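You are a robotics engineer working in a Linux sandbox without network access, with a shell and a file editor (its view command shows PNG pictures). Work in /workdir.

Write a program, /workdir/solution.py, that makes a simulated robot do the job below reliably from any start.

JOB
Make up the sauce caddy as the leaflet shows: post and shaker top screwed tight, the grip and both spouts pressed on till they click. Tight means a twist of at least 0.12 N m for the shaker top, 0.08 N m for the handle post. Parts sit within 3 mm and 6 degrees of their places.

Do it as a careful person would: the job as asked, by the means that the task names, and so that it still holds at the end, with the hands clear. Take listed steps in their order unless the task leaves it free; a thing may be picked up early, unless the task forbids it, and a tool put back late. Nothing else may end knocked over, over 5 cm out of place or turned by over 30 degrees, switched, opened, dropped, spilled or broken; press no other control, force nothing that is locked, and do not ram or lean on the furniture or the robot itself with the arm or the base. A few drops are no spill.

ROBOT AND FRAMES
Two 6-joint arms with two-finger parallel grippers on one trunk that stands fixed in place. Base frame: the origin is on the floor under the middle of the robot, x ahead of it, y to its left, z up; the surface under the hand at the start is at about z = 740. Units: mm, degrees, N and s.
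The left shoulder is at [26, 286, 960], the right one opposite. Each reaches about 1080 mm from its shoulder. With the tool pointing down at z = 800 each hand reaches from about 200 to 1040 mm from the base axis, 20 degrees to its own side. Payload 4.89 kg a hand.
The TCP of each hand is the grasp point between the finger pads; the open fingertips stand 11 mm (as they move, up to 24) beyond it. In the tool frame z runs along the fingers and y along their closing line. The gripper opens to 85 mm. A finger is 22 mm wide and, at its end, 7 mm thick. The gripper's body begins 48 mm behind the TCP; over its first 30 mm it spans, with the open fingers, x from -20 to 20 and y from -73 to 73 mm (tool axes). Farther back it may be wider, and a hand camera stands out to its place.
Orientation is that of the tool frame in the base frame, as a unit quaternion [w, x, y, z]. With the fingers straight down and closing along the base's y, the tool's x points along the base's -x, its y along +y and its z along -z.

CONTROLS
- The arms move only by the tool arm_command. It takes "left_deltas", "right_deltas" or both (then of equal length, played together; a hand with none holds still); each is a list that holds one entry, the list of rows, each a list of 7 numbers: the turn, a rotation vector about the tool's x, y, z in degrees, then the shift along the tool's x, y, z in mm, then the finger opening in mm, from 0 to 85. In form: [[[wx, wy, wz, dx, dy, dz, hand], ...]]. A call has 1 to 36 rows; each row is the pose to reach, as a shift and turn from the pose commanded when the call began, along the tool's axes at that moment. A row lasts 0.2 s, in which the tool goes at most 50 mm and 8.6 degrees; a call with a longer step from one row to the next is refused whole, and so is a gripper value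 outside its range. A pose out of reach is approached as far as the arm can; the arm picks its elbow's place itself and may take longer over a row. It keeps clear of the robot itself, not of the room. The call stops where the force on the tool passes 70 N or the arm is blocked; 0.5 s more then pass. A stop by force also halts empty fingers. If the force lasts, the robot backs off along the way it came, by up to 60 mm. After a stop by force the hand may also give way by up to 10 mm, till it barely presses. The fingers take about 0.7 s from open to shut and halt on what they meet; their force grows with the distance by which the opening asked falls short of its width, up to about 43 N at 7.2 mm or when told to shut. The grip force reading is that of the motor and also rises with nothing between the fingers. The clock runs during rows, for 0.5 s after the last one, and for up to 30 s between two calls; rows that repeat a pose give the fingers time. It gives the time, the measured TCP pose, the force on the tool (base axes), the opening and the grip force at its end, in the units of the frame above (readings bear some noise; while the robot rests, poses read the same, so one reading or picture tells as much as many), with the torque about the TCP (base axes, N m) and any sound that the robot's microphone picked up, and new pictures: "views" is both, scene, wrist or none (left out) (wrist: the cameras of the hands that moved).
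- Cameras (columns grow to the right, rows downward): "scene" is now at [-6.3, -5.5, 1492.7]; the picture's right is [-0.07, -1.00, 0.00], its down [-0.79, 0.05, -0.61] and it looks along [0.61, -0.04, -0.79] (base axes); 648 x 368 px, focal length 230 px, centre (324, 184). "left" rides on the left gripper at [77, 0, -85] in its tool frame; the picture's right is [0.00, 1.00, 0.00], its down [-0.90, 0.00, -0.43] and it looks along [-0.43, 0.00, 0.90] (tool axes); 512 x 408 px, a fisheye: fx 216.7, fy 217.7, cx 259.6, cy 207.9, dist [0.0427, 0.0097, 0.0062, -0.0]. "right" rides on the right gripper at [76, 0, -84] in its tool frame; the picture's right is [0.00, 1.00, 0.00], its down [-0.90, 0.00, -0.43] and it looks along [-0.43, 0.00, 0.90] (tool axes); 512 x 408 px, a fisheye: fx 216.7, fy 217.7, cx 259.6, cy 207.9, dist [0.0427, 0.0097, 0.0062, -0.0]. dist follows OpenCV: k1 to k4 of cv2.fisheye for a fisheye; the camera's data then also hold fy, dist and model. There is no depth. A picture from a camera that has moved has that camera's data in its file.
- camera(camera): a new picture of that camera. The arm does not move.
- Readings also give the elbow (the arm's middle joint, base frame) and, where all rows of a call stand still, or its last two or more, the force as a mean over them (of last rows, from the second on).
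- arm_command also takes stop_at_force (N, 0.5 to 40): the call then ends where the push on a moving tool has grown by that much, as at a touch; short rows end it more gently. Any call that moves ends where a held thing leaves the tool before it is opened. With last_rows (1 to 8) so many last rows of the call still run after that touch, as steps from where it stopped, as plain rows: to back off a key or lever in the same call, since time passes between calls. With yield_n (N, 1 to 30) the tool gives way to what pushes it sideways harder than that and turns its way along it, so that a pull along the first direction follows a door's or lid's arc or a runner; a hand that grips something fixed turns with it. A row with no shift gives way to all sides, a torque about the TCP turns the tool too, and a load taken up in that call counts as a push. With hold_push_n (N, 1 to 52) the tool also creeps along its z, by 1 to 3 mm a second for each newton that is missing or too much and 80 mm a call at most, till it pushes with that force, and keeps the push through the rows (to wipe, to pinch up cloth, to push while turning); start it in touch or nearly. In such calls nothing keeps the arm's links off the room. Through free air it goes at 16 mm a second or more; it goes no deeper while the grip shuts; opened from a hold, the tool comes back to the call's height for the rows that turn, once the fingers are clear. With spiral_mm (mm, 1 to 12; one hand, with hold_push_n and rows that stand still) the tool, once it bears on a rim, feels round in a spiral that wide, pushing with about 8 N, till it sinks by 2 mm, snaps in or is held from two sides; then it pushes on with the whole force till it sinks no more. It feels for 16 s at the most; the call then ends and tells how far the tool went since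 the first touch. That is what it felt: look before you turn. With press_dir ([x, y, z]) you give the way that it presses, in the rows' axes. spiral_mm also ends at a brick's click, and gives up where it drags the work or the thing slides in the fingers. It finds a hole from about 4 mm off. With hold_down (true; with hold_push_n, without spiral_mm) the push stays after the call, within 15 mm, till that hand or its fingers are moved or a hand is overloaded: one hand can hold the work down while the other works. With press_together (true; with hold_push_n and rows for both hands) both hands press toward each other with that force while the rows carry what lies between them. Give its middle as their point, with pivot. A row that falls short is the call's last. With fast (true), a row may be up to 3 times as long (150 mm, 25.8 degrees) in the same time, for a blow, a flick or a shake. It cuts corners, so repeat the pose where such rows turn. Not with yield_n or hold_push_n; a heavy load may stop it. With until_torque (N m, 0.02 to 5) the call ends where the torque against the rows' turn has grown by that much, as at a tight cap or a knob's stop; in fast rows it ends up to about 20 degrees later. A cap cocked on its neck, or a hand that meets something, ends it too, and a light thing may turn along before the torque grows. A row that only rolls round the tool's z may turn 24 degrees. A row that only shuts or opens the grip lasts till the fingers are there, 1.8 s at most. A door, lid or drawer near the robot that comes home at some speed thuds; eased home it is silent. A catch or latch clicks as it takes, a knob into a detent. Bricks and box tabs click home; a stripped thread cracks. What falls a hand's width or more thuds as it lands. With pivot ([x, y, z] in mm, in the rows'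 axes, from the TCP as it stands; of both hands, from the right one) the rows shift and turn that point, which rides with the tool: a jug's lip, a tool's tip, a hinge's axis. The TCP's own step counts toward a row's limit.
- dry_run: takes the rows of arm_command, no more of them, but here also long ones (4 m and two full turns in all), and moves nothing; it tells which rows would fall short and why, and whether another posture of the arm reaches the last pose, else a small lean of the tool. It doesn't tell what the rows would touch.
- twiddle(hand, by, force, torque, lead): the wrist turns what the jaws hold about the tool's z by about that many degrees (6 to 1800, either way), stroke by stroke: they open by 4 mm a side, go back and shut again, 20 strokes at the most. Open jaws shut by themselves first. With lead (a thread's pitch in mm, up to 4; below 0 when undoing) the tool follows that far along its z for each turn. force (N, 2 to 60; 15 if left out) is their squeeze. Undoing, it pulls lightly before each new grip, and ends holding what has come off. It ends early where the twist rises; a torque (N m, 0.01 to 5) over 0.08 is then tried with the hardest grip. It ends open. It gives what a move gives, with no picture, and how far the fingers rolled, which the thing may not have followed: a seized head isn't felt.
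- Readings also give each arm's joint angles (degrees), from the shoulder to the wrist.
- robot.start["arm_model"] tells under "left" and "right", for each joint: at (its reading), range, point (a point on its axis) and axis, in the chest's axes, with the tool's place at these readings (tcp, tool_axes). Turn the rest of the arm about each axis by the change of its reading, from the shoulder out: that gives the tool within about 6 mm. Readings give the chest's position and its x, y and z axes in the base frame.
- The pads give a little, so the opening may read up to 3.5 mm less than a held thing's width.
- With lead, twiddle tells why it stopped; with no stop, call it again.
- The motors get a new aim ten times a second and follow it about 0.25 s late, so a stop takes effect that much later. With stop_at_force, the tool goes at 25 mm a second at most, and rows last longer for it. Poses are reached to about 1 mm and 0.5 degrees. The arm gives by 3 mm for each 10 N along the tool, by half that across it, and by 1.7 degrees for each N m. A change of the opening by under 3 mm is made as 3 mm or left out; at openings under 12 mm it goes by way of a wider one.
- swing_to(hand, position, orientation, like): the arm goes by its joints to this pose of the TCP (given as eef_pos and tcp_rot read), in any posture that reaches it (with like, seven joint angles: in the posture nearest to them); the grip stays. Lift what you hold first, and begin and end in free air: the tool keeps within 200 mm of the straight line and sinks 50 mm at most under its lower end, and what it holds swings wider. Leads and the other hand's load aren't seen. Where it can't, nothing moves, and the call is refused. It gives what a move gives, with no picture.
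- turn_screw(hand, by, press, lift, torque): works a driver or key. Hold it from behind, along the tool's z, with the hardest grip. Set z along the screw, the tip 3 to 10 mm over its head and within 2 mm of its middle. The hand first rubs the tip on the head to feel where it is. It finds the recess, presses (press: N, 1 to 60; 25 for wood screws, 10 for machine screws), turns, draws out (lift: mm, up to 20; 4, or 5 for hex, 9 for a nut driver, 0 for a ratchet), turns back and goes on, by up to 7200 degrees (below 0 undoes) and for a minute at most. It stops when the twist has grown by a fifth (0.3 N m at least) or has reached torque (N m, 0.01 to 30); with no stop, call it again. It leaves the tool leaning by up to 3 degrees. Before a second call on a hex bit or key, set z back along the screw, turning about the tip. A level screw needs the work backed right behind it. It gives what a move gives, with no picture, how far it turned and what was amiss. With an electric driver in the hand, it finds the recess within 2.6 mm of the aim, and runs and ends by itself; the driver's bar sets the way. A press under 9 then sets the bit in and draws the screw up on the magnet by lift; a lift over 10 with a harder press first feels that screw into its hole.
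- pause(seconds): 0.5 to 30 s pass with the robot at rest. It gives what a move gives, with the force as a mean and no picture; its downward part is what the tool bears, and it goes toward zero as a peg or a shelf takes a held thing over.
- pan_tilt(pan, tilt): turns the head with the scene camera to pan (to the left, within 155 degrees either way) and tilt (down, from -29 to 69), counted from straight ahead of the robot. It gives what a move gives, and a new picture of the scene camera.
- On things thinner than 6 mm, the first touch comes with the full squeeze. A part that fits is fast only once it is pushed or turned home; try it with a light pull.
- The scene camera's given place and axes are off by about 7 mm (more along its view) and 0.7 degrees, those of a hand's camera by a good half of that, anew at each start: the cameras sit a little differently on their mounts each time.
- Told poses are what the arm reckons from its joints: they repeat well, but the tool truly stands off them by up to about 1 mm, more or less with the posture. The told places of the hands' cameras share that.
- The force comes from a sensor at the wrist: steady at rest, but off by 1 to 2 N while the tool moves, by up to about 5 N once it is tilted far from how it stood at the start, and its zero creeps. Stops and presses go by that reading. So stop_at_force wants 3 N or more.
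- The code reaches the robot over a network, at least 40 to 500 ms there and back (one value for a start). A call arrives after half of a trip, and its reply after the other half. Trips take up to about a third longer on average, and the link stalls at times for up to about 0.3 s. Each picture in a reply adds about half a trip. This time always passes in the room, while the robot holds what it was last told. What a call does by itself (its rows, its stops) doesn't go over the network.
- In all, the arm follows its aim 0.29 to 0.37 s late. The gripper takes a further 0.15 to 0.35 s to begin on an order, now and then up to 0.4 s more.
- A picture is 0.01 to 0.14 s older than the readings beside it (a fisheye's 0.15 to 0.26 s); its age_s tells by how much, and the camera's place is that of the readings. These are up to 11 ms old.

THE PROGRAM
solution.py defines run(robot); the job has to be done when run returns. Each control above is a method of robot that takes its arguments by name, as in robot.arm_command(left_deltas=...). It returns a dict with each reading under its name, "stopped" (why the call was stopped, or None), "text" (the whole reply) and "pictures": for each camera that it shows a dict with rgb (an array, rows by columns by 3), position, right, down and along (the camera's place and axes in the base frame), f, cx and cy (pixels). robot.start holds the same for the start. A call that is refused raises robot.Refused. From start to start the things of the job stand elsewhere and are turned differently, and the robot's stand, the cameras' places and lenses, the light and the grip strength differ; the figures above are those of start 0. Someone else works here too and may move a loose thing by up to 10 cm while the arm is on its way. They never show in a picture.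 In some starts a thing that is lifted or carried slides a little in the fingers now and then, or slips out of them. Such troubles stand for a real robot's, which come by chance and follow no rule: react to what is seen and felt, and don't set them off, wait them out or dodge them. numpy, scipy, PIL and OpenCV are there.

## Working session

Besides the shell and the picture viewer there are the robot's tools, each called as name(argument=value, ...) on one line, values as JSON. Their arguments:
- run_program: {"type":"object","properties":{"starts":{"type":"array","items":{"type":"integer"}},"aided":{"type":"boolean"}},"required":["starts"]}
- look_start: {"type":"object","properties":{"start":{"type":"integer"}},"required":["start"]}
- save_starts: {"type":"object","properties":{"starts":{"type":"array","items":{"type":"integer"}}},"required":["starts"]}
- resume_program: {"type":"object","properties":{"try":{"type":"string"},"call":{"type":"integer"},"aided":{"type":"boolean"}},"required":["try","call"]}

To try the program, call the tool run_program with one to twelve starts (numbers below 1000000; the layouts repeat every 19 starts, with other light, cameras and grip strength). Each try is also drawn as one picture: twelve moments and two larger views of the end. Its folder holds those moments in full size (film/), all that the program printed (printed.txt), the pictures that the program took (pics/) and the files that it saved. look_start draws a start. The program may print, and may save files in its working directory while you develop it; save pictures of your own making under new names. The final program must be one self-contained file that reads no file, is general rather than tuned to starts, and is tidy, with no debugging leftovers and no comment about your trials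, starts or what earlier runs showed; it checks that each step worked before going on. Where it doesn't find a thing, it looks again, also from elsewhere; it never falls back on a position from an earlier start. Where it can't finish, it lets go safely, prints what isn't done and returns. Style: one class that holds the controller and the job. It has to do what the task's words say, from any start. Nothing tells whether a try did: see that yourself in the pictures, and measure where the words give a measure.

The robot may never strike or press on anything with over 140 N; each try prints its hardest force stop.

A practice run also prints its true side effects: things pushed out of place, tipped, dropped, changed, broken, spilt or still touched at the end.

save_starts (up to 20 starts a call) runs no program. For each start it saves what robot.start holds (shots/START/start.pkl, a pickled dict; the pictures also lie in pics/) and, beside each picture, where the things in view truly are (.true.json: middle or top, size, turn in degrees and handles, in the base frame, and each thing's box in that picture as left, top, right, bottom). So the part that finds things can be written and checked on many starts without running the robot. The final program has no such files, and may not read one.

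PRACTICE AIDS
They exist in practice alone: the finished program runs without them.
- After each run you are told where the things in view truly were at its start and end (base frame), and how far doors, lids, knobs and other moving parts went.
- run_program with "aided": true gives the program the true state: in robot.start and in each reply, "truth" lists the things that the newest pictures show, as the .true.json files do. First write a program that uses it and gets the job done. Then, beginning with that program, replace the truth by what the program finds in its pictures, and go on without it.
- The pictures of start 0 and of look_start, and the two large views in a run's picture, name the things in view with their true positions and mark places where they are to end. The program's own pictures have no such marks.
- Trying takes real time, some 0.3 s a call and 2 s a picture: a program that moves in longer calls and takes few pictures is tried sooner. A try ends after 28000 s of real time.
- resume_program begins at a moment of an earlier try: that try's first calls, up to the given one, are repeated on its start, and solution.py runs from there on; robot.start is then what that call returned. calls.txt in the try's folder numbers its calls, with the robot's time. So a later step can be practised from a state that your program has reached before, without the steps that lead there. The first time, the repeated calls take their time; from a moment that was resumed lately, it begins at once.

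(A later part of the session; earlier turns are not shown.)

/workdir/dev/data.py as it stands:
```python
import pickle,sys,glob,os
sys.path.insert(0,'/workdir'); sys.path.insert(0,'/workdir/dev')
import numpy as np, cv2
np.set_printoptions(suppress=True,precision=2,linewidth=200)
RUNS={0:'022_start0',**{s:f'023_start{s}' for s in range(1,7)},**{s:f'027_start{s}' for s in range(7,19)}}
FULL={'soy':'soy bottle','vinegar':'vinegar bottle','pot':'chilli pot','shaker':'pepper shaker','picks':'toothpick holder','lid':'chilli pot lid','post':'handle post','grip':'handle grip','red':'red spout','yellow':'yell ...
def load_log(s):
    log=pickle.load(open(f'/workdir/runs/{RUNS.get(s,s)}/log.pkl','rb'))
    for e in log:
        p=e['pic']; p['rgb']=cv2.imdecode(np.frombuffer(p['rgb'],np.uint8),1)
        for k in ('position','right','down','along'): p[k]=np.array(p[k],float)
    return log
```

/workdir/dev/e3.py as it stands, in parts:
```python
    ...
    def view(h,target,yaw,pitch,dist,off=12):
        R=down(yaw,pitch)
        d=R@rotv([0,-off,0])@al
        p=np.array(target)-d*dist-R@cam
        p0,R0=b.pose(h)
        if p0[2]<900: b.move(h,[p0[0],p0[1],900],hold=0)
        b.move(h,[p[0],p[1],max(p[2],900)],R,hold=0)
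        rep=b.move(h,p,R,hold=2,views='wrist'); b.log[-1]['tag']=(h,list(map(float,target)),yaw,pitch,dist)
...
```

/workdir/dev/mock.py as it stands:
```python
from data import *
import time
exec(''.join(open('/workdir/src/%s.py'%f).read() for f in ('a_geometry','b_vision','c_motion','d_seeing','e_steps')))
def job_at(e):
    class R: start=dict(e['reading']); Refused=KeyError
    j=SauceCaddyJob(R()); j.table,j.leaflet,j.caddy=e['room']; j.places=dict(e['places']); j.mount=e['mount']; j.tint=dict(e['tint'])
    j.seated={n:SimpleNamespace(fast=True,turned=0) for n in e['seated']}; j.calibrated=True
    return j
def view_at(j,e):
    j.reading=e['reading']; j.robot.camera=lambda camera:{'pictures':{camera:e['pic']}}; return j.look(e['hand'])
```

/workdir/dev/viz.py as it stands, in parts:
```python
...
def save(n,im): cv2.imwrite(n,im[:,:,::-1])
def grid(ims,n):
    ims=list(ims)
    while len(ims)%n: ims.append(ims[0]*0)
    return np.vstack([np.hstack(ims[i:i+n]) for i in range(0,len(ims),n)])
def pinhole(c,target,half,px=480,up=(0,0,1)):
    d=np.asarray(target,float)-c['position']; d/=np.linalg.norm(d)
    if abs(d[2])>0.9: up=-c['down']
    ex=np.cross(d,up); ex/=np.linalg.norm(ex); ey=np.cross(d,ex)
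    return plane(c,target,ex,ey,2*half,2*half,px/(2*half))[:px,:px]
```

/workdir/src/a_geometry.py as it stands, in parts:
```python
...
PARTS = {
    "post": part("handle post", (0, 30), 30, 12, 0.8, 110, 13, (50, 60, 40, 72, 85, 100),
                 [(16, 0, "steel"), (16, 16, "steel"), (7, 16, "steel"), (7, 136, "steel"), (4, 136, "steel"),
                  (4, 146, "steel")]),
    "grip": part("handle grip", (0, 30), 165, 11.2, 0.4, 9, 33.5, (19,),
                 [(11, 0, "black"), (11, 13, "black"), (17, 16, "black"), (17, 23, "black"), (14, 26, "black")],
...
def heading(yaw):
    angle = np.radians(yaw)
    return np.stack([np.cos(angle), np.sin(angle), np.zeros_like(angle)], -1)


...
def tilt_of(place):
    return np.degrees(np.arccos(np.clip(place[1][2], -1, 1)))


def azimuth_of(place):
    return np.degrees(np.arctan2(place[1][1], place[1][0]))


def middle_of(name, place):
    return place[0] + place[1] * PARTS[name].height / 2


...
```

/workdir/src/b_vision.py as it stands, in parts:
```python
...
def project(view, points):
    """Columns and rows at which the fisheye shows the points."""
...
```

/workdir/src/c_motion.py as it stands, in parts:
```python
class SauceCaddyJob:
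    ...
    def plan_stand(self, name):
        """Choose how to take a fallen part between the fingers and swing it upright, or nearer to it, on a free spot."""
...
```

run_program(starts=[23,25,26,29,34], aided=true)

```text
start 23: the program ran to its end; ended at 1560 s after 957 calls; force stops 0; side effects: none; picture: runs/035_start23/film.png
truly, at the start (base frame, mm): wooden caddy middle [603.0, 58.0, 761.0], turned -87.0 degrees; soy bottle middle [487.0, -166.0, 794.0], turned -164.0 degrees; vinegar bottle middle [809.0, -318.0, 799.0], turned 45.0 degrees; chilli pot middle [565.0, 341.0, 766.0], turned 111.0 degrees; pepper shaker middle [454.0, 152.0, 776.0], turned -84.0 degrees; toothpick holder middle [553.0, 207.0, 776.0], turned 162.0 degrees; chilli pot lid middle [487.0, -264.0, 754.0], turned 162.0 degrees; handle post middle [589.0, -149.0, 751.0], turned 113.0 degrees; handle grip middle [589.0, -284.0, 753.0], turned -112.0 degrees; red spout middle [644.0, -285.0, 756.0], turned 177.0 degrees; yellow spout middle [634.0, 287.0, 756.0], turned -120.0 degrees; shaker top middle [453.0, 249.0, 749.0], turned -159.0 degrees; clay lid middle [645.0, -413.0, 754.0], turned -90.0 degrees; light switch rocker middle [886.0, 200.0, 1243.0], turned to 7.0 degrees (shut -7.0, open 7.0); tea strainer middle [645.0, -500.0, 765.0], turned -90.0 degrees; door lever middle [926.0, 561.0, 1021.0], turned to -0.0 degrees (shut 0.0, open 40.0)
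truly, at the end (base frame, mm): wooden caddy middle [605.0, 59.0, 761.0], turned -88.0 degrees; soy bottle middle [633.0, 129.0, 804.0], turned 58.0 degrees; vinegar bottle middle [638.0, -8.0, 809.0], turned -90.0 degrees; chilli pot middle [571.0, 125.0, 776.0], turned -10.0 degrees; pepper shaker middle [586.0, 74.0, 789.0], turned 141.0 degrees; toothpick holder middle [578.0, -9.0, 786.0], turned 102.0 degrees; chilli pot lid middle [487.0, -264.0, 754.0], turned 162.0 degrees; handle post middle [635.0, 60.0, 843.0], turned -29.0 degrees; handle grip middle [635.0, 60.0, 918.0], turned -163.0 degrees; red spout middle [634.0, 130.0, 865.0], turned -66.0 degrees; yellow spout middle [638.0, -8.0, 875.0], turned 105.0 degrees; shaker top middle [607.0, 105.0, 805.0], turned 133.0 degrees; tea tray middle [460.0, -555.0, 747.0], turned 0.0 degrees; tea strainer middle [645.0, -500.0, 765.0], turned -90.0 degrees; clay cup middle [645.0, -586.0, 765.0], turned -90.0 degrees; clay lid middle [645.0, -413.0, 754.0], turned -90.0 degrees
truly, parts that move: light switch rocker turns from -7 (shut) to 7 (open) degrees: 7 at the start, 7 to 7 on the way, 7 at the end; door lever turns from 0 (shut) to 40 (open) degrees: -0 at the start, -0 to -0 on the way, -0 at the end
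DROP red from [ 507.  -186.9   80.7] call 264
Setback: dropped.
  in aim red 266 right [ 507.  -187.   847.2   57.7    0. ] []
  true red [482.0, -214.0, 754.0] 90 | seen [ 482.2 -212.8  750.9] 123
  true red [513.0, -180.0, 756.0] 0 | seen [ 513.8 -180.5  756.5] 0
DROP pot from [573.1 126.   88.7] call 455
Setback: dropped.
  in aim pot 457 left [573.6 126.1 882.7 -30.2  -0.3] ['snap']
  true pot [572.0, 126.0, 776.0] 0 | seen [573.6 127.3 776. ] 0
DROP top from [575.6  58.5 108.6] call 591
Setback: dropped.
  in aim top 593 left [571.9  61.9 876.  -44.8  12.3] []
  true top [575.0, 58.0, 828.0] 0 | seen [576.1  58.4 828. ] 0
Setback: the shaker top did not go into its place.
  in aim top 748 left [572.4  61.5 872.3 -45.2  12.3] []
  true top [607.0, 105.0, 805.0] 66 | seen [607.5 100.8 787.5] 90
Setback: the pepper shaker is not where it was.
  in fetch shaker 803 left [572.5  54.  896.6  45.   11.8] []
  true top [607.0, 105.0, 805.0] 66 | seen [604.5 100.8 787.5] 90
Setback: the pepper shaker is not where it was.
  in fetch shaker 853 left [571.4  53.5 898.1  44.9  11.7] []
  true top [607.0, 105.0, 805.0] 66 | seen [605.2 100.8 787.5] 90
Setback: the pepper shaker is not where it was.
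  in fetch shaker 903 left [572.   54.6 894.9  45.   11.8] []
  true top [607.0, 105.0, 805.0] 66 | seen [607.5 100.8 787.5] 90
Setback: the pepper shaker is not where it was.
  in fetch shaker 953 left [572.3  54.4 896.8  45.   12. ] []
Not done: shaker top, chilli pot lid.
cpu 78 pecks {'grip': 3, 'red': 3, 'top': 31}

start 25: the program ran to its end; ended at 910 s after 617 calls; force stops 0; side effects: none; picture: runs/035_start25/film.png
truly, at the start (base frame, mm): wooden caddy middle [623.0, -4.0, 761.0], turned 90.0 degrees; soy bottle middle [827.0, -206.0, 794.0], turned -82.0 degrees; vinegar bottle middle [513.0, -201.0, 799.0], turned -89.0 degrees; chilli pot middle [458.0, 312.0, 766.0], turned -73.0 degrees; pepper shaker middle [581.0, 215.0, 776.0], turned 26.0 degrees; toothpick holder middle [572.0, 140.0, 776.0], turned -58.0 degrees; chilli pot lid middle [587.0, -303.0, 754.0], turned -50.0 degrees; handle post middle [690.0, -204.0, 751.0], turned -22.0 degrees; handle grip middle [706.0, -307.0, 753.0], turned -83.0 degrees; red spout middle [472.0, -64.0, 756.0], turned 43.0 degrees; yellow spout middle [500.0, 77.0, 756.0], turned 162.0 degrees; shaker top middle [529.0, 296.0, 749.0], turned 85.0 degrees; light switch rocker middle [886.0, 200.0, 1243.0], turned to 7.0 degrees (shut -7.0, open 7.0); caddy leaflet middle [820.0, 100.0, 883.0], turned -90.0 degrees; clay lid middle [645.0, -413.0, 754.0], turned -90.0 degrees; door lever middle [926.0, 561.0, 1021.0], turned to -0.0 degrees (shut 0.0, open 40.0)
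truly, at the end (base frame, mm): wooden caddy middle [623.0, -4.0, 761.0], turned 90.0 degrees; soy bottle middle [593.0, -71.0, 804.0], turned -127.0 degrees; vinegar bottle middle [593.0, 64.0, 809.0], turned -134.0 degrees; chilli pot middle [458.0, 312.0, 766.0], turned -73.0 degrees; pepper shaker middle [581.0, 215.0, 776.0], turned 26.0 degrees; toothpick holder middle [572.0, 140.0, 776.0], turned -58.0 degrees; chilli pot lid middle [587.0, -303.0, 754.0], turned -50.0 degrees; handle post middle [593.0, -4.0, 843.0], turned 91.0 degrees; handle grip middle [593.0, -4.0, 918.0], turned 8.0 degrees; red spout middle [3.0, -182.0, 60.0], turned 28.0 degrees; yellow spout middle [500.0, 77.0, 756.0], turned 162.0 degrees; shaker top middle [529.0, 296.0, 749.0], turned 85.0 degrees; tea tray middle [460.0, -555.0, 747.0], turned 0.0 degrees; tea strainer middle [645.0, -500.0, 765.0], turned -90.0 degrees; clay cup middle [645.0, -586.0, 765.0], turned -90.0 degrees; clay lid middle [645.0, -413.0, 754.0], turned -90.0 degrees
truly, parts that move: light switch rocker turns from -7 (shut) to 7 (open) degrees: 7 at the start, 7 to 7 on the way, 7 at the end; door lever turns from 0 (shut) to 40 (open) degrees: -0 at the start, -0 to -0 on the way, -0 at the end
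DROP post from [604.8  10.7  71.7] call 86
Setback: dropped.
  in aim post 88 left [604.6  11.6 946.3  45.3  -0.1] []
  true post [606.0, 12.0, 843.0] 0 | seen [605.2  11.5 843. ] 0
DROP red from [586.1 -72.  162.2] call 321
Setback: dropped.
  in aim red 323 left [585.9 -72.3 928.7 -37.   -0.1] []
  true red [3.0, -182.0, 60.0] 90 | seen -
Setback: not in sight: red spout.
  in survey 383 right [ 522.3 -136.6  926.4   50.2    0.1] []
  true red [3.0, -182.0, 60.0] 90 | seen -
Setback: not in sight: red spout.
  in survey 439 right [ 520.4 -112.2  926.    49.7    0.3] []
  true red [3.0, -182.0, 60.0] 90 | seen -
Setback: not in sight: red spout.
  in survey 497 left [521.3 -33.4 926.6  50.1  -0. ] []
  true red [3.0, -182.0, 60.0] 90 | seen -
Setback: not in sight: red spout.
  in survey 555 left [521.  -33.7 926.7  50.1  -0.4] []
  true red [3.0, -182.0, 60.0] 90 | seen -
Setback: not in sight: red spout.
  in survey 613 left [495.7   8.6 926.3  50.   12. ] []
Not done: red spout, yellow spout, chilli pot, pepper shaker, toothpick holder, shaker top, chilli pot lid.
cpu 59 pecks {'grip': 3}

start 26: the program ran to its end; ended at 5182 s after 2711 calls; force stops 0; side effects: none; picture: runs/035_start26/film.png
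truly, at the start (base frame, mm): wooden caddy middle [436.0, -67.0, 761.0], turned -175.0 degrees; soy bottle middle [594.0, -106.0, 794.0], turned -130.0 degrees; vinegar bottle middle [576.0, -188.0, 799.0], turned 141.0 degrees; chilli pot middle [367.0, 91.0, 766.0], turned -116.0 degrees; pepper shaker middle [470.0, 53.0, 776.0], turned -147.0 degrees; toothpick holder middle [559.0, 173.0, 776.0], turned 58.0 degrees; chilli pot lid middle [380.0, -424.0, 754.0], turned -93.0 degrees; handle post middle [426.0, -318.0, 751.0], turned 177.0 degrees; handle grip middle [367.0, -214.0, 753.0], turned 0.0 degrees; red spout middle [501.0, -229.0, 756.0], turned -167.0 degrees; yellow spout middle [441.0, 176.0, 756.0], turned -117.0 degrees; shaker top middle [588.0, 8.0, 749.0], turned -30.0 degrees; caddy leaflet middle [716.0, -55.0, 883.0], turned -90.0 degrees; clay lid middle [545.0, -563.0, 754.0], turned -90.0 degrees; tea strainer middle [545.0, -650.0, 765.0], turned -90.0 degrees; clay cup middle [545.0, -736.0, 765.0], turned -90.0 degrees
truly, at the end (base frame, mm): wooden caddy middle [436.0, -68.0, 761.0], turned -175.0 degrees; soy bottle middle [507.0, -90.0, 804.0], turned 118.0 degrees; vinegar bottle middle [372.0, -103.0, 809.0], turned 47.0 degrees; chilli pot middle [502.0, -32.0, 776.0], turned 34.0 degrees; pepper shaker middle [433.0, -39.0, 786.0], turned 75.0 degrees; toothpick holder middle [366.0, -45.0, 786.0], turned -77.0 degrees; chilli pot lid middle [380.0, -424.0, 754.0], turned -93.0 degrees; handle post middle [439.0, -98.0, 843.0], turned -151.0 degrees; handle grip middle [439.0, -98.0, 918.0], turned -90.0 degrees; red spout middle [507.0, -90.0, 865.0], turned 103.0 degrees; yellow spout middle [372.0, -103.0, 875.0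], turned 154.0 degrees; shaker top middle [506.0, -152.0, 749.0], turned -2.0 degrees; clay lid middle [545.0, -563.0, 754.0], turned -90.0 degrees; tea strainer middle [545.0, -650.0, 765.0], turned -90.0 degrees; tea tray middle [360.0, -705.0, 747.0], turned 0.0 degrees; clay cup middle [545.0, -736.0, 765.0], turned -90.0 degrees
truly, parts that move: door lever turns from 0 (shut) to 40 (open) degrees: -0 at the start, -0 to -0 on the way, -0 at the end
  90.3   41.8] []
  true top [549.0, -192.0, 749.0] 180 | seen [ 549.5 -191.5  749. ] 180
  true top [421.0, -170.0, 749.0] 180 | seen [ 420.5 -169.   749. ] 180
  true top [412.0, -160.0, 749.0] 180 | seen [ 410.8 -160.   749. ] 180
  true top [382.0, -166.0, 749.0] 180 | seen [ 383.8 -166.8  749. ] 180
  true top [390.0, -159.0, 749.0] 180 | seen [ 392.  -159.2  749. ] 180
  true top [386.0, -164.0, 749.0] 180 | seen [ 387.5 -165.2  749. ] 180
Setback: the shaker top did not go into its place.
  in aim top 1435 left [430.  -36.3 857.8 -30.2  12. ] []
  true top [387.0, -164.0, 749.0] 180 | seen [ 389.  -165.2  749. ] 180
  true top [391.0, -157.0, 749.0] 180 | seen [ 392.  -157.8  749. ] 180
  true top [399.0, -156.0, 749.0] 180 | seen [ 401. -157.  749.] 180
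  true top [379.0, -174.0, 749.0] 180 | seen [ 381.5 -173.5  749. ] 180
  true top [396.0, -158.0, 749.0] 180 | seen [ 398.  -158.5  749. ] 180
  true top [381.0, -171.0, 749.0] 180 | seen [ 383.  -170.5  749. ] 180
  true top [392.0, -157.0, 749.0] 180 | seen [ 394.2 -157.8  749. ] 180
Setback: the shaker top does not come to stand free.
  in survey 1858 right [ 465.4 -364.6  965.3    0.1    0.2] []
  true top [392.0, -157.0, 749.0] 180 | seen [ 395. -157.  749.] 180
  true top [381.0, -173.0, 749.0] 180 | seen [ 383.  -173.5  749. ] 180
  true top [391.0, -161.0, 749.0] 180 | seen [ 393.5 -161.5  749. ] 180
  true top [387.0, -163.0, 749.0] 180 | seen [ 389.8 -163.   749. ] 180
  true top [394.0, -159.0, 749.0] 180 | seen [ 396.5 -159.2  749. ] 180
  true top [382.0, -171.0, 749.0] 180 | seen [ 384.5 -170.5  749. ] 180
  true top [387.0, -163.0, 749.0] 180 | seen [ 389.8 -163.   749. ] 180
Setback: the shaker top does not come to stand free.
  in survey 2275 right [ 466.  -362.8  966.    20.1   -0.1] []
  true top [387.0, -163.0, 749.0] 180 | seen [ 389.8 -163.   749. ] 180
  true top [394.0, -160.0, 749.0] 180 | seen [ 395.8 -160.   749. ] 180
  true top [395.0, -158.0, 749.0] 180 | seen [ 397.2 -158.5  749. ] 180
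  true top [508.0, -155.0, 749.0] 180 | seen [ 507.5 -154.8  749. ] 180
  true top [501.0, -156.0, 749.0] 180 | seen [ 500.  -155.5  749. ] 180
  true top [504.0, -155.0, 749.0] 180 | seen [ 504.5 -155.5  749. ] 180
  true top [506.0, -152.0, 749.0] 180 | seen [ 505.2 -152.5  749. ] 180
Setback: the shaker top does not come to stand free.
  in survey 2707 right [ 465.4 -364.3  965.4  -20.3   -0.1] []
Not done: shaker top, chilli pot lid.
cpu 420 pecks {'red': 3, 'yellow': 3, 'top': 59}

start 29: the program ran to its end; ended at 1773 s after 1105 calls; force stops 0; side effects: none; picture: runs/035_start29/film.png
truly, at the start (base frame, mm): wooden caddy middle [436.0, -39.0, 761.0], turned 98.0 degrees; soy bottle middle [402.0, -253.0, 794.0], turned 100.0 degrees; vinegar bottle middle [603.0, -253.0, 799.0], turned -49.0 degrees; chilli pot middle [378.0, 220.0, 766.0], turned 169.0 degrees; pepper shaker middle [565.0, 78.0, 776.0], turned -64.0 degrees; toothpick holder middle [573.0, 147.0, 776.0], turned -30.0 degrees; chilli pot lid middle [718.0, -341.0, 754.0], turned 131.0 degrees; handle post middle [504.0, -246.0, 751.0], turned -103.0 degrees; handle grip middle [333.0, -202.0, 753.0], turned 71.0 degrees; red spout middle [360.0, -409.0, 756.0], turned 172.0 degrees; yellow spout middle [480.0, 178.0, 756.0], turned -82.0 degrees; shaker top middle [479.0, 245.0, 749.0], turned 87.0 degrees; caddy leaflet middle [692.0, 18.0, 883.0], turned -90.0 degrees; light switch rocker middle [785.0, 100.0, 1243.0], turned to 7.0 degrees (shut -7.0, open 7.0); clay lid middle [545.0, -513.0, 754.0], turned -90.0 degrees; tea strainer middle [545.0, -600.0, 765.0], turned -90.0 degrees
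truly, at the end (base frame, mm): wooden caddy middle [436.0, -39.0, 761.0], turned 98.0 degrees; soy bottle middle [550.0, -264.0, 794.0], turned -39.0 degrees; vinegar bottle middle [396.0, 24.0, 809.0], turned 176.0 degrees; chilli pot middle [378.0, 220.0, 766.0], turned 169.0 degrees; pepper shaker middle [565.0, 78.0, 776.0], turned -64.0 degrees; toothpick holder middle [573.0, 147.0, 776.0], turned -30.0 degrees; chilli pot lid middle [718.0, -341.0, 754.0], turned 131.0 degrees; handle post middle [406.0, -43.0, 843.0], turned -130.0 degrees; handle grip middle [406.0, -43.0, 918.0], turned -47.0 degrees; red spout middle [330.0, -264.0, 751.0], turned 51.0 degrees; yellow spout middle [480.0, 178.0, 756.0], turned -82.0 degrees; shaker top middle [479.0, 245.0, 749.0], turned 87.0 degrees; tea strainer middle [545.0, -600.0, 765.0], turned -90.0 degrees; clay lid middle [545.0, -513.0, 754.0], turned -90.0 degrees; tea tray middle [360.0, -655.0, 747.0], turned 0.0 degrees; clay cup middle [545.0, -686.0, 765.0], turned -90.0 degrees
truly, parts that move: light switch rocker turns from -7 (shut) to 7 (open) degrees: 7 at the start, 7 to 7 on the way, 7 at the end; door lever turns from 0 (shut) to 40 (open) degrees: -0 at the start, -0 to -0 on the way, -0 at the end
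3.7  -0.2   0.1] []
  true grip [406.0, -43.0, 919.0] 0 | seen [408.  -42.4 919. ] 180
  true grip [470.0, -283.0, 754.0] 68 | seen [ 470.8 -284.2  753. ] 180
  true grip [479.0, -307.0, 755.0] 69 | seen [ 481.2 -307.5  753. ] 180
  true grip [692.0, -277.0, 757.0] 90 | seen [ 691.2 -276.8  757. ] 90
DROP soy from [ 410.3 -168.2   48.9] call 478
Setback: dropped.
  in aim soy 480 right [ 409.9 -168.6  912.8   10.9    0.1] ['snap']
  true soy [423.0, -267.0, 763.0] 90 | seen [ 423.5 -266.2  763. ] 90
DROP red from [ 384.6 -278.4  108.6] call 600
Setback: dropped.
  in aim red 602 right [ 389.4 -277.2  877.    15.1  -12. ] ['thud']
  true red [330.0, -264.0, 751.0] 123 | seen [ 330.5 -264.8  750.9] 123
  aside soy True [ 551.9 -262.3  740. ]
Setback: no room to take hold of the red spout.
  in fetch soy 664 right [ 551.9 -262.4  908.3   -0.3   -0.1] ['thud']
  true red [330.0, -264.0, 751.0] 123 | seen [ 330.5 -264.8  750.9] 123
  true soy [551.0, -263.0, 794.0] 0 | seen [ 551.1 -263.   794. ] 0
  aside soy True [ 552.5 -261.1  740. ]
Setback: no room to take hold of the red spout.
  in fetch soy 749 right [ 551.7 -261.8  908.8   -0.1    0.2] []
  true red [330.0, -264.0, 751.0] 123 | seen [ 330.5 -265.5  750.9] 123
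  true soy [552.0, -262.0, 794.0] 0 | seen [ 551.8 -261.1  794. ] 0
  aside soy True [ 551.9 -262.3  740. ]
Setback: no room to take hold of the red spout.
  in fetch soy 834 right [ 551.8 -262.1  908.3    0.    -0.1] []
  true red [330.0, -264.0, 751.0] 123 | seen [ 330.5 -265.5  750.9] 123
  true soy [551.0, -263.0, 794.0] 0 | seen [ 550.4 -262.3  794. ] 0
  aside soy True [ 552. -262.  740.]
Setback: no room to take hold of the red spout.
  in fetch soy 919 right [ 551.2 -262.5  908.1   -0.2   -0. ] []
  true red [330.0, -264.0, 751.0] 123 | seen [ 329.8 -264.8  750.9] 123
  true soy [551.0, -263.0, 794.0] 0 | seen [ 552.  -262.8  794. ] 0
  aside soy True [ 551.5 -200.6  740. ]
Setback: no room to take hold of the red spout.
  in fetch soy 1006 left [ 552.1 -201.6  908.9   -0.    -0.1] []
  true red [330.0, -264.0, 751.0] 123 | seen [ 329.8 -264.8  750.9] 123
  true soy [552.0, -201.0, 794.0] 0 | seen [ 552.2 -199.9  794. ] 0
  aside soy True [ 552.4 -263.   740. ]
Setback: no room to take hold of the red spout.
  in fetch soy 1101 right [ 551.2 -262.6  908.1    0.     0. ] []
Not done: soy bottle, red spout, yellow spout, chilli pot, pepper shaker, toothpick holder, shaker top, chilli pot lid.
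cpu 136 pecks {'post': 6, 'grip': 6, 'soy': 15}

start 34: the program ran to its end; ended at 1218 s after 799 calls; force stops 0; side effects: none; picture: runs/035_start34/film.png
truly, at the start (base frame, mm): wooden caddy middle [687.0, -67.0, 761.0], turned -2.0 degrees; soy bottle middle [773.0, -281.0, 794.0], turned 154.0 degrees; vinegar bottle middle [688.0, -327.0, 799.0], turned -4.0 degrees; chilli pot middle [770.0, 67.0, 766.0], turned -139.0 degrees; pepper shaker middle [782.0, 212.0, 776.0], turned -85.0 degrees; toothpick holder middle [659.0, 118.0, 776.0], turned -42.0 degrees; chilli pot lid middle [779.0, -187.0, 754.0], turned 45.0 degrees; handle post middle [603.0, -196.0, 751.0], turned 171.0 degrees; handle grip middle [628.0, 50.0, 753.0], turned -86.0 degrees; red spout middle [540.0, -117.0, 756.0], turned -135.0 degrees; yellow spout middle [547.0, 46.0, 756.0], turned -22.0 degrees; shaker top middle [699.0, 188.0, 749.0], turned 155.0 degrees; caddy leaflet middle [916.0, -5.0, 883.0], turned -90.0 degrees; clay lid middle [745.0, -513.0, 754.0], turned -90.0 degrees; light switch rocker middle [986.0, 100.0, 1243.0], turned to 7.0 degrees (shut -7.0, open 7.0); tea tray middle [560.0, -655.0, 747.0], turned 0.0 degrees
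truly, at the end (base frame, mm): wooden caddy middle [687.0, -67.0, 761.0], turned -2.0 degrees; soy bottle middle [622.0, -36.0, 804.0], turned -121.0 degrees; vinegar bottle middle [757.0, -40.0, 809.0], turned 176.0 degrees; chilli pot middle [619.0, -96.0, 776.0], turned 11.0 degrees; pepper shaker middle [752.0, 23.0, 758.0], turned 95.0 degrees; toothpick holder middle [652.0, 218.0, 776.0], turned -132.0 degrees; chilli pot lid middle [779.0, -187.0, 754.0], turned 45.0 degrees; handle post middle [688.0, -37.0, 843.0], turned -30.0 degrees; handle grip middle [688.0, -37.0, 918.0], turned 178.0 degrees; red spout middle [622.0, -36.0, 865.0], turned 154.0 degrees; yellow spout middle [757.0, -40.0, 875.0], turned -113.0 degrees; shaker top middle [718.0, 258.0, 749.0], turned 177.0 degrees; tea tray middle [560.0, -655.0, 747.0], turned 0.0 degrees; tea strainer middle [745.0, -600.0, 765.0], turned -90.0 degrees; clay lid middle [745.0, -513.0, 754.0], turned -90.0 degrees
truly, parts that move: light switch rocker turns from -7 (shut) to 7 (open) degrees: 7 at the start, 7 to 7 on the way, 7 at the end; door lever turns from 0 (shut) to 40 (open) degrees: -0 at the start, -0 to -0 on the way, -0 at the end
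DROP soy from [ 680.5 -133.    61.7] call 225
Setback: dropped.
  in aim soy 227 right [ 680.6 -133.1  925.7   36.1    0.3] ['snap']
  true soy [677.0, -235.0, 763.0] 90 | seen [ 677.5 -234.   763. ] 90
  aside vinegar True [ 852.1 -302.5  740. ]
Setback: the red spout is not where it was.
  in fetch red 363 left [ 542.4 -115.3  807.1   -0.1    0. ] []
DROP shaker from [643.7 174.3 162.2] call 547
Setback: dropped.
  in aim shaker 549 left [643.2 169.5 966.5  82.4  12.1] ['thud']
  true shaker [752.0, 23.0, 758.0] 90 | seen [752.5  23.2 758. ] 90
  aside picks True [652.1 217.6 740. ]
Setback: no room to take hold of the pepper shaker.
  in fetch picks 613 left [651.6 218.2 851.   -0.3  -0.1] ['thud']
  true picks [652.0, 218.0, 776.0] 0 | seen [652.1 219.9 776. ] 0
  true shaker [752.0, 23.0, 758.0] 90 | seen [752.5  23.2 758. ] 90
Setback: no room to take hold of the pepper shaker.
  in survey 660 right [ 664.8 -310.3  966.7   19.9   -0.1] ['thud']
  true picks [652.0, 218.0, 776.0] 0 | seen [652.1 219.1 776. ] 0
  true shaker [752.0, 23.0, 758.0] 90 | seen [752.5  22.5 758. ] 90
Setback: no room to take hold of the pepper shaker.
  in survey 704 right [ 665.2 -312.4  964.5  -20.1    0.3] ['thud']
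  true picks [652.0, 218.0, 776.0] 0 | seen [652.1 219.1 776. ] 0
  true shaker [752.0, 23.0, 758.0] 90 | seen [752.5  22.5 758. ] 90
Setback: no room to take hold of the pepper shaker.
  in survey 748 right [ 665.1 -313.6  964.2    0.2    0.5] ['thud']
  true picks [652.0, 218.0, 776.0] 0 | seen [652.1 219.1 776. ] 0
  true shaker [752.0, 23.0, 758.0] 90 | seen [753.2  23.2 758. ] 90
Setback: no room to take hold of the pepper shaker.
  in survey 795 right [ 665.2 -310.5  965.7   19.9    0.2] ['thud']
Not done: pepper shaker, toothpick holder, shaker top, chilli pot lid.
cpu 66 pecks {'grip': 7, 'red': 6, 'yellow': 5}
```

```bash
cd /workdir/runs; ls | sed 's/_.*//' | uniq -c | awk '{printf "%s:%s ", $2,$1}'; echo; grep -il "left the tool\|slipped" */printed.txt */trace.txt */calls.txt 2>/dev/null; ls 032_start8; head -c 1500 032_start8/calls.txt
```

```text
002:1 003:1 004:1 005:1 006:1 007:1 008:1 009:1 010:1 011:1 012:1 013:1 014:1 015:1 016:1 017:1 018:1 019:1 020:1 021:1 022:2 023:6 024:1 025:1 026:1 027:12 028:1 029:2 030:1 031:12 032:12 033:6 034:1 035:5 
023_start1/printed.txt
023_start6/printed.txt
027_start10/printed.txt
023_start1/trace.txt
023_start6/trace.txt
027_start10/trace.txt
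calls.txt
film
film.png
log.pkl
pics
printed.txt
solution.py
trace.txt
1 1.5 s arm_command
2 2.8 s arm_command
3 2.9 s camera
4 3.9 s arm_command
5 5.6 s arm_command
6 5.7 s camera
7 6.8 s arm_command
8 6.9 s camera
9 8.1 s arm_command
10 8.2 s camera
11 8.9 s dry_run
12 11.7 s arm_command
13 12.6 s arm_command
14 12.7 s dry_run
15 15.3 s arm_command
16 15.4 s dry_run
17 18.9 s arm_command
18 19.2 s camera
19 19.5 s dry_run
20 22.4 s arm_command
21 22.6 s camera
22 22.9 s dry_run
23 27.6 s arm_command
24 27.7 s camera
25 27.9 s dry_run
26 32.9 s arm_command
27 33.0 s camera
28 33.2 s dry_run
29 36.4 s arm_command
30 36.5 s camera
31 36.7 s dry_run
32 38.9 s arm_command
33 39.0 s camera
34 40.0 s arm_command
35 40.1 s dry_run
36 42.7 s arm_command
37 42.8 s dry_run
38 46.6 s arm_command
39 46.8 s camera
40 47.0 s dry_run
41 50.0 s arm_command
42 50.1 s camera
43 50.3 s dry_run
44 55.1 s arm_command
45 55.2 s camera
46 55.4 s dry_run
47 57.6 s arm_command
48 57.7 s camera
49 58.0 s dry_run
50 61.3 s arm_command
51 61.4 s camera
52 61.6 s dry_run
53 63.8 s arm_command
54 63.9 s camera
55 79.9 s dry_run
56 82.4 s arm_command
57 82.5 s camera
58 82.7 s dry_run
59 86.5 s arm_command
60 86.6 s camera
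61 86.8 s dry_run
62 89.4 s arm_command
63 89.5 s dry_run
64 92.4 s arm_command
65 92.5 s camera
66 92.8 s dry_run
67 97.9 s arm_command
68 98.0 s camera
69 104.2 s dry_run
70 107.7 s arm_command
71 107.8 s camera
72 111.3 s arm_command
73 111.9 s dry_run
74 113.8 s arm_command
75 113.9 s camera
76 116.4 s arm_command
77 118.0 s arm_command
78 119.1 s arm_
```

```bash
cd /workdir/runs; for r in 023_start1 023_start6 027_start10; do echo "## $r"; grep -i -B7 -A5 "left the tool\|slipped" $r/trace.txt | cut -c1-230 | head -30; done; grep -h "hand" 023_start1/solution.py | grep -n "fingers(" | head
```

```text
## 023_start1
    feel yellow True [0.8 0.8 9.2] [-0.3, 1.3, 1.1]
    feel yellow True [-0.8  1.1  0.5] [-0.9, 1.0, 1.4]
    push 12 t 485.8 right [ 626.5 -184.9  884.7  -44.8    0. ] F [-1.7, 0.1, 12.0] w 27.5 
    push 20 t 487.9 right [ 626.4 -184.6  884.6  -44.8    0.1] F [-2.4, -0.3, 20.7] w 27.5 
    push 25 t 500.0 right [ 626.9 -184.6  900.1  -60.3    0.1] F [-2.8, -0.6, 24.4] w 13.6 
    push 33 t 502.1 right [ 627.1 -185.   898.9  -60.2    0.3] F [-4.3, -1.9, 33.5] w 13.6 snap
== yellow right t 504.6 off [0.  1.  0.5] tilt 0 [ 596. -118.  -90.] ['snap']
chilli pot: stopped in row 2 (left hand): the held thing left the tool; the commanded pose is now the measured one
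    feel pot True [ 13.5 104.4  -3.3] [-0.1, -0.5, 0.9]
    SURVEY {'pot': ([583.0, 42.0, 740.0], [0.0, 0.0, 1.0])}
    in hand pot [-0.1  0.3 -0.1] [0.3 0.  0. ] 
    feel pot True [ 0.6 -0.3  0.1] [0.0, -0.6, 1.2]
== pot left t 593.0 off [0. 0. 0.] tilt 0 [ 596. -118.  -90.] []
## 023_start6
    feel red True [-0.2 -0.1  8.7] [0.8, -0.4, 0.7]
    feel red True [ 1.5 -0.1  8.6] [-0.1, -0.2, 1.1]
    feel red True [1.2 0.3 0.9] [0.3, -0.2, 1.3]
    push 12 t 409.2 left [592.5 -71.1 875.   45.   -0.1] F [-1.2, -0.9, 10.6] w 27.6 
    push 20 t 411.3 left [592.6 -71.2 874.8  45.   -0.1] F [-3.2, 0.2, 20.7] w 27.6 
    push 25 t 425.7 left [592.6 -72.3 889.8 -45.    0.5] F [-4.1, 0.5, 24.3] w 14.0 
    push 33 t 427.8 left [592.4 -72.2 889.4 -45.2   0.3] F [-5.8, 2.6, 32.7] w 12.4 snap
red spout: stopped in row 2 (left hand): the held thing left the tool; the commanded pose is now the measured one
    SURVEY {}
    in hand red [0.5 0.4 0.4] [-0.1 -0.5 -0. ] 
    feel red True [ 0.  -0.6  0.4] [0.1, -0.5, -1.6]
    push 12 t 485.9 left [591.1 -72.2 875.1  44.9   0.2] F [-2.3, 1.2, 9.7] w 27.6 
    push 20 t 488.1 left [591.2 -72.3 875.   44.9   0.1] F [-3.7, 2.5, 17.5] w 27.6 
    push 25 t 503.6 left [591.3 -72.7 889.3 -44.9   0.4] F [-2.6, 3.6, 26.0] w 14.4 
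    push 33 t 506.4 left [592.4 -72.6 889.8 -45.    0.9] F [-4.2, 3.6, 34.6] w 12.0 
    push 41 t 508.5 left [592.5 -72.7 889.8 -45.    0.9] F [-4.8, 3.9, 39.8] w 12.4 
    push 47 t 510.6 left [592.3 -73.  889.7 -44.9   0.9] F [-4.8, 5.9, 45.8] w 12.8 
    push 52 t 512.8 left [592.3 -72.8 889.6 -45.    1.1] F [-5.1, 4.8, 51.5] w 12.8 
red spout: stopped in row 2 (left hand): the held thing left the tool; the commanded pose is now the measured one
    SURVEY {}
    in hand red [-0.  -0.5  0. ] [0.1 0.5 0. ] 
    feel red True [ 0.9 -0.5  0.3] [-0.2, 0.0, 0.9]
    push 12 t 570.5 left [591.8 -72.1 875.4  44.8  -0. ] F [-1.7, 1.1, 10.6] w 27.6 
    push 20 t 572.6 left [591.9 -72.4 875.3  44.8   0.1] F [-3.3, 2.0, 18.0] w 27.6 
    push 25 t 588.4 left [592.4 -72.7 889.8 -44.8   0.3] F [-1.8, 0.5, 26.4] w 11.6 
    push 33 t 590.5 left [592.6 -73.  889.6 -44.8   0.2] F [-2.6, 1.2, 31.5] w 12.4 
    push 41 t 592.6 left [593.  -73.4 889.6 -44.8   0.3] F [-4.2, 1.9, 41.2] w 13.2 
    push 47 t 594.7 left [592.9 -73.7 889.6 -44.7   0.5] F [-3.6, 2.9, 46.6] w 13.2 
    push 52 t 596.9 left [593.  -73.8 889.5 -44.7   0.6] F [-4.1, 2.0, 50.7] w 13.6 
red spout: stopped in row 2 (left hand): the held thing left the tool; the commanded pose is now the measured one
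## 027_start10
    push 8 t 307.1 left [404.9 -44.3 938.2  -0.    0. ] F [-0.2, 1.0, 0.8] w 33.7 
    push 12 t 310.3 left [405.  -44.3 938.    0.    0.1] F [-1.7, 2.8, 11.7] w 33.7 
    push 20 t 312.3 left [405.  -44.4 937.9   0.    0.1] F [-3.3, 4.2, 20.6] w 33.7 
    push 25 t 323.8 left [405.1 -44.2 955.5   0.    0.1] F [-3.6, 4.1, 24.7] w 13.2 
    push 33 t 325.8 left [405.1 -44.4 955.4   0.    0.2] F [-5.2, 5.9, 34.2] w 13.6 
    push 41 t 327.8 left [405.2 -44.  954.3   0.    0.1] F [-6.2, 7.0, 41.2] w 13.6 snap
== grip left t 330.3 off [-0.3 -0.8  0. ] tilt 0 [436. -39.  98.] ['snap']
soy bottle: the soy bottle slipped out of the fingers
    trouble t 350.6 left [ 410.4 -168.8 1003.4   11.1   -0.5] F [0.2, 0.5, -0.4] w 0.0 thud
    trouble t 350.6 right [ 399.9 -499.9 1019.6   -0.1    0.1] F [0.7, 0.5, 0.1] w 85.1 thud
    SURVEY {'soy': ([377.0, -285.0, 763.0], [0.97, 0.22, 0.0])}
soy bottle: stopped in row 3 (left hand): the force on the tool passed its limit at 70 N (the readings are from after the stop); the commanded pose is now the measured one
    trouble t 389.0 left [ 442.1 -270.1  802.3   13.1  -35. ] F [0.5, 1.5, -1.9] w 34.1 
28:    def fingers(self, hand, opening):
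80:        found = self.fingers(hand, 0)
87:        self.fingers(hand, opening)
89:        self.fingers(hand, 34)
102:        self.fingers(hand, opening)
109:                self.fingers(hand, spec.width + 12)
125:        self.fingers(hand, 13)
134:        self.fingers(hand, spec.width + 10)
143:            self.fingers(hand, spec.width + 10)
155:            self.fingers(hand, max(self.reading[hand + "_gripper_width"] + 14, 30))
```

```bash
cd /workdir/runs; grep -A44 "true top \[575.0, 58.0" 035_start23/trace.txt | cut -c1-170; grep -h "feel soy" 035_start29/trace.txt | head -16 | cut -c1-100; grep -h "feel grip\|feel red" 035_start34/trace.txt | cut -c1-100
```

```text
  true top [575.0, 58.0, 828.0] 0 | seen [576.1  58.4 828. ] 0
== fetch top call 642 t 1079.3 pic 111
    find top 1 25 [576.9  56.1 828. ] tilt 0 0.78 0.78 err [ 1.9 -1.9  0. ] 0
    find top 2 25 [577.6  56.1 828. ] tilt 0 0.80 0.62 err [ 2.6 -1.9  0. ] 0
== aim top call 655 t 1100.3 pic 113
    namespace(merit=np.float64(28.62767509461743), hand='left', lean=12, pick_yaw=np.float64(-45.0), put_yaw=np.float64(-45.0))
    caddy 1 [606.5  59.  272.1] [] 91 0.82 ([605.0, 59.0, 761.0], -88.0)
    caddy 1 [606.5  59.  272.1] [] 91 0.82 ([605.0, 59.0, 761.0], -88.0)
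    feel top True [-0.8 -0.8 22.8] [0.2, -0.3, -0.9]
    feel top True [ 1.3  0.4 24.7] [-0.3, -0.1, -0.8]
    feel top True [ 0.1 -0.7 24.5] [0.1, 0.2, -2.3]
    feel top True [-0.2  0.1 23.9] [-0.4, 0.2, -1.4]
    feel top True [-0.3  0.1 23.7] [0.2, 0.0, -2.1]
    feel top True [-0.1 -0.5 22.9] [-0.7, -0.3, -1.1]
    feel top True [ 0.1 -0.6 23.6] [0.0, 0.2, -2.5]
    feel top True [ 0.3 -0.9 23.5] [-0.3, 0.2, -1.8]
    feel top True [ 0.1  0.2 23.6] [-0.7, -0.5, -0.7]
    feel top True [ 0.3  0.2 23.5] [-1.1, -0.1, -0.5]
    feel top True [-0.6 -0.5 23. ] [-0.8, -0.2, -0.4]
    feel top True [-0.1 -0.7 23.1] [-0.9, -0.3, -1.7]
    feel top True [ 0.8  0.1 24.1] [0.3, 0.0, -0.8]
    feel top True [ 0.5 -0.  24. ] [0.2, 0.1, -1.1]
    feel top True [ 0.6 -1.  23. ] [0.4, -0.4, -1.5]
    feel top True [ 0.6 -0.5 23.8] [-0.3, -1.2, -0.5]
    feel top True [ 0.7  0.1 23.9] [0.1, -0.1, 0.2]
    feel top True [ 0.3  0.1 23.7] [-0.9, 0.3, -0.4]
    feel top True [ 0.7 -0.3 23.5] [-0.5, -0.1, -0.8]
    feel top True [ 1.3 -0.4 23.8] [-0.8, -0.9, -0.2]
    feel top True [ 0.4 -0.6 23.8] [0.3, 0.1, -0.9]
    feel top True [ 0.6 -0.3 23.7] [0.0, -0.5, -1.0]
    feel top True [ 0.8 -0.  23.8] [-0.4, -0.3, -0.3]
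    feel top True [ 0.3 -0.1 23.8] [0.5, -0.7, -0.7]
    feel top True [ 0.4 -0.1 23.8] [-0.5, 0.0, -0.8]
    feel top True [ 0.8  0.5 23.5] [0.3, 0.0, -0.2]
    feel top True [ 0.3 -0.8 23.5] [-0.4, -0.4, -1.0]
    feel top True [ 0.7 -0.2 24. ] [-0.4, -0.1, -0.6]
    feel top True [ 0.3 -0.5 23.8] [0.3, -0.6, -0.6]
    feel top True [ 0.6 -0.1 23.4] [-0.3, -0.7, 0.0]
Setback: the shaker top did not go into its place.
  in aim top 748 left [572.4  61.5 872.3 -45.2  12.3] []
    feel top True [ 2.4 -1.6 24.3] [0.0, 0.1, -0.3]
== survey call 755 t 1240.7 pic 114
    caddy 12 [605.3  58.9 272.1] [] 820 0.77 ([605.0, 59.0, 761.0], -88.0)
    shows picks 12 0.55 0.54 True
    shows shaker 12 0.72 0.29 True
    feel soy True [  97.7 -112.1  -10.6] [1.4, 0.4, -2.3]
    feel soy True [-0.5  0.1 -0.1] [0.0, -0.1, -1.6]
    feel soy True [ 135.8 -152.   -10.1] [-0.3, 0.1, -1.5]
    feel soy True [ 0.  -0.9  0.2] [-0.7, -0.1, -1.3]
    feel soy True [ 136.5 -150.8  -10. ] [-0.5, 0.2, -0.8]
    feel soy True [ 0.6 -0.1  0.3] [-0.5, 0.1, -1.6]
    feel soy True [ 135.8 -151.9   -9.9] [-0.3, 0.1, -1.3]
    feel soy True [ 1.  -0.1 -0.2] [-0.6, 0.4, -1.6]
    feel soy True [ 136.  -151.7   -9.7] [-0.3, 0.0, -1.7]
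    feel soy True [ 0.6 -1.3  0. ] [-0.6, 0.1, -1.6]
    feel soy True [136.1 -90.4 -10. ] [-0.6, 0.0, -0.9]
    feel soy True [-0.1 -0.2 18.5] [0.1, 0.2, -1.2]
    feel soy True [ 0.5  1.1 18.7] [-0.4, -0.5, -1.4]
    feel soy True [ 2.1 -1.2  0.7] [-0.1, -0.7, -0.9]
    feel soy True [ 136.3 -152.7   -9.9] [-0.5, 0.5, -1.8]
    feel grip True [ 1.2 -0.8 10.1] [0.3, 0.0, 1.1]
    feel grip True [ 0.5  0.1 11.1] [-0.1, 0.4, 1.8]
    feel grip True [ 1.4 -1.5 10.1] [-0.4, 0.1, 0.8]
    feel grip True [ 1.  -1.5  9.9] [-0.3, 0.4, 1.4]
    feel grip True [ 1.4 -1.3  9.9] [0.3, 0.0, 1.0]
    feel grip True [-0.1 -1.2 11.1] [-0.6, 0.3, 2.3]
    feel grip True [ 2.3 -1.4  1.5] [0.0, 0.1, 1.6]
    feel red True [ 0.2 -1.   9.9] [0.2, 0.1, 2.1]
    feel red True [ 0.   0.3 10. ] [0.3, 0.1, 2.2]
    feel red True [ 1.5 -0.3  9.5] [0.0, 0.3, 1.3]
    feel red True [ 1.9 -1.2  8.9] [0.4, 0.3, 0.9]
    feel red True [ 1.2 -2.1 10.1] [-0.3, -0.1, 1.7]
    feel red True [ 2.8 -0.9  1.4] [0.5, -0.2, 2.4]
```

```bash
cd /workdir/dev; cat > t4.py <<'E'
from mock import *
def tryplan(j,n):
    t=time.time(); p=j.plan_stand(n)
    return '%.0f %s L%.0f'%(p.merit,p.hand,p.pick[4]) if p else '-'
for run,n in (('035_start29','red'),('035_start34','shaker')):
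    log=load_log(run); e=[e for e in log if n in e['places']][-1]; j=job_at(e)
    o,a=j.places[n]; print(n,o,a,azimuth_of((o,a)),j.table,j.caddy,tryplan(j,n))
    for az in range(-180,180,45):
        t=np.radians(tilt_of((o,a))); m=middle_of(n,(o,a)); ax=heading(float(az))*np.sin(t)+Z*np.cos(t)
        j.places[n]=(m-ax*PARTS[n].height/2,ax); print('  az',az,tryplan(j,n))
E
python3 t4.py
```

```text
red [ 343.48 -263.06  759.91] [-0.83 -0.1  -0.54] -173.0 [ 302.  794. -432.  284.] [436.42 -38.82  97.96] -
  az -180 -
  az -135 -
  az -90 -
  az -45 30 right L-57
  az 0 32 right L-57
  az 45 30 right L35
  az 90 31 right L42
  az 135 -
shaker [716.14  19.32 758.  ] [1.   0.09 0.  ] 5.0 [ 502.  990. -432.  284.] [687.11 -67.51  -2.19] -
  az -180 -
  az -135 -
  az -90 -19 right L15
  az -45 -
  az 0 -
  az 45 -8 left L-35
  az 90 33 left L-45
  az 135 -8 left L42
```

```bash
cd /workdir/dev; cat > t6.py <<'E'
from mock import *
from viz import pinhole, save
import viz
def val(view, point):
    def lightness(points): return map_coordinates(view.tones[2], project(view, points).T[::-1], order=1)
    cells = point + grid(np.arange(-8, 8, 0.5), np.arange(-8, 8, 0.5), 0)
    cells=cells[np.linalg.norm(cells-point,axis=1)<R]
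    around = [lightness(cells + step) + lightness(cells - step) for step in 2 * heading(np.arange(0, 180, 45.0))]
    return np.percentile(np.min(around, 0) / 2 - lightness(cells), 97)
ims=[]
for run in ('035_start26','035_start23'):
  log=load_log(run); out=[]
  for e in log[16:]:
    t=e['truth'].get('shaker top')
    if not t or 'top' not in e['places']: continue
    m=middle_of('top',e['places']['top']); d=np.linalg.norm(m-e['pic']['position'])
    if e['tag']!='survey' or d>215 or e['call']<500: continue
    j=job_at(e); v=view_at(j,e); r=[]
    for R in (99,8): r.append(val(v,m+Z*8))
    out.append('%d:%.3f/%.3f'%(t['tilt'],*r))
    if r[0]>0.015 and len(ims)<10: c=dict(e['pic']); c['model']='fisheye'; ims.append(pinhole(c,m+Z*8,30,300))
  print(run,*out)
save('/tmp/a.png',viz.grid(ims,5))
E
python3 t6.py
```

```text
035_start26 180:0.001/-0.002 180:0.007/0.002 180:0.002/-0.001 180:0.005/0.002 180:0.029/0.008 180:0.017/0.000 180:0.041/0.008 180:0.002/0.002 180:0.002/0.002 180:0.002/0.002 180:0.007/0.002 180:0.001/0.001 180:0.009/0.002 180:0.020/0.006 180:0.015/0.002 180:0.016/0.017 180:0.022/0.020 180:0.014/0.008 180:0.011/0.000 180:0.010/0.005 180:0.019/0.006 180:0.021/0.005
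035_start23 0:0.138/0.143
```

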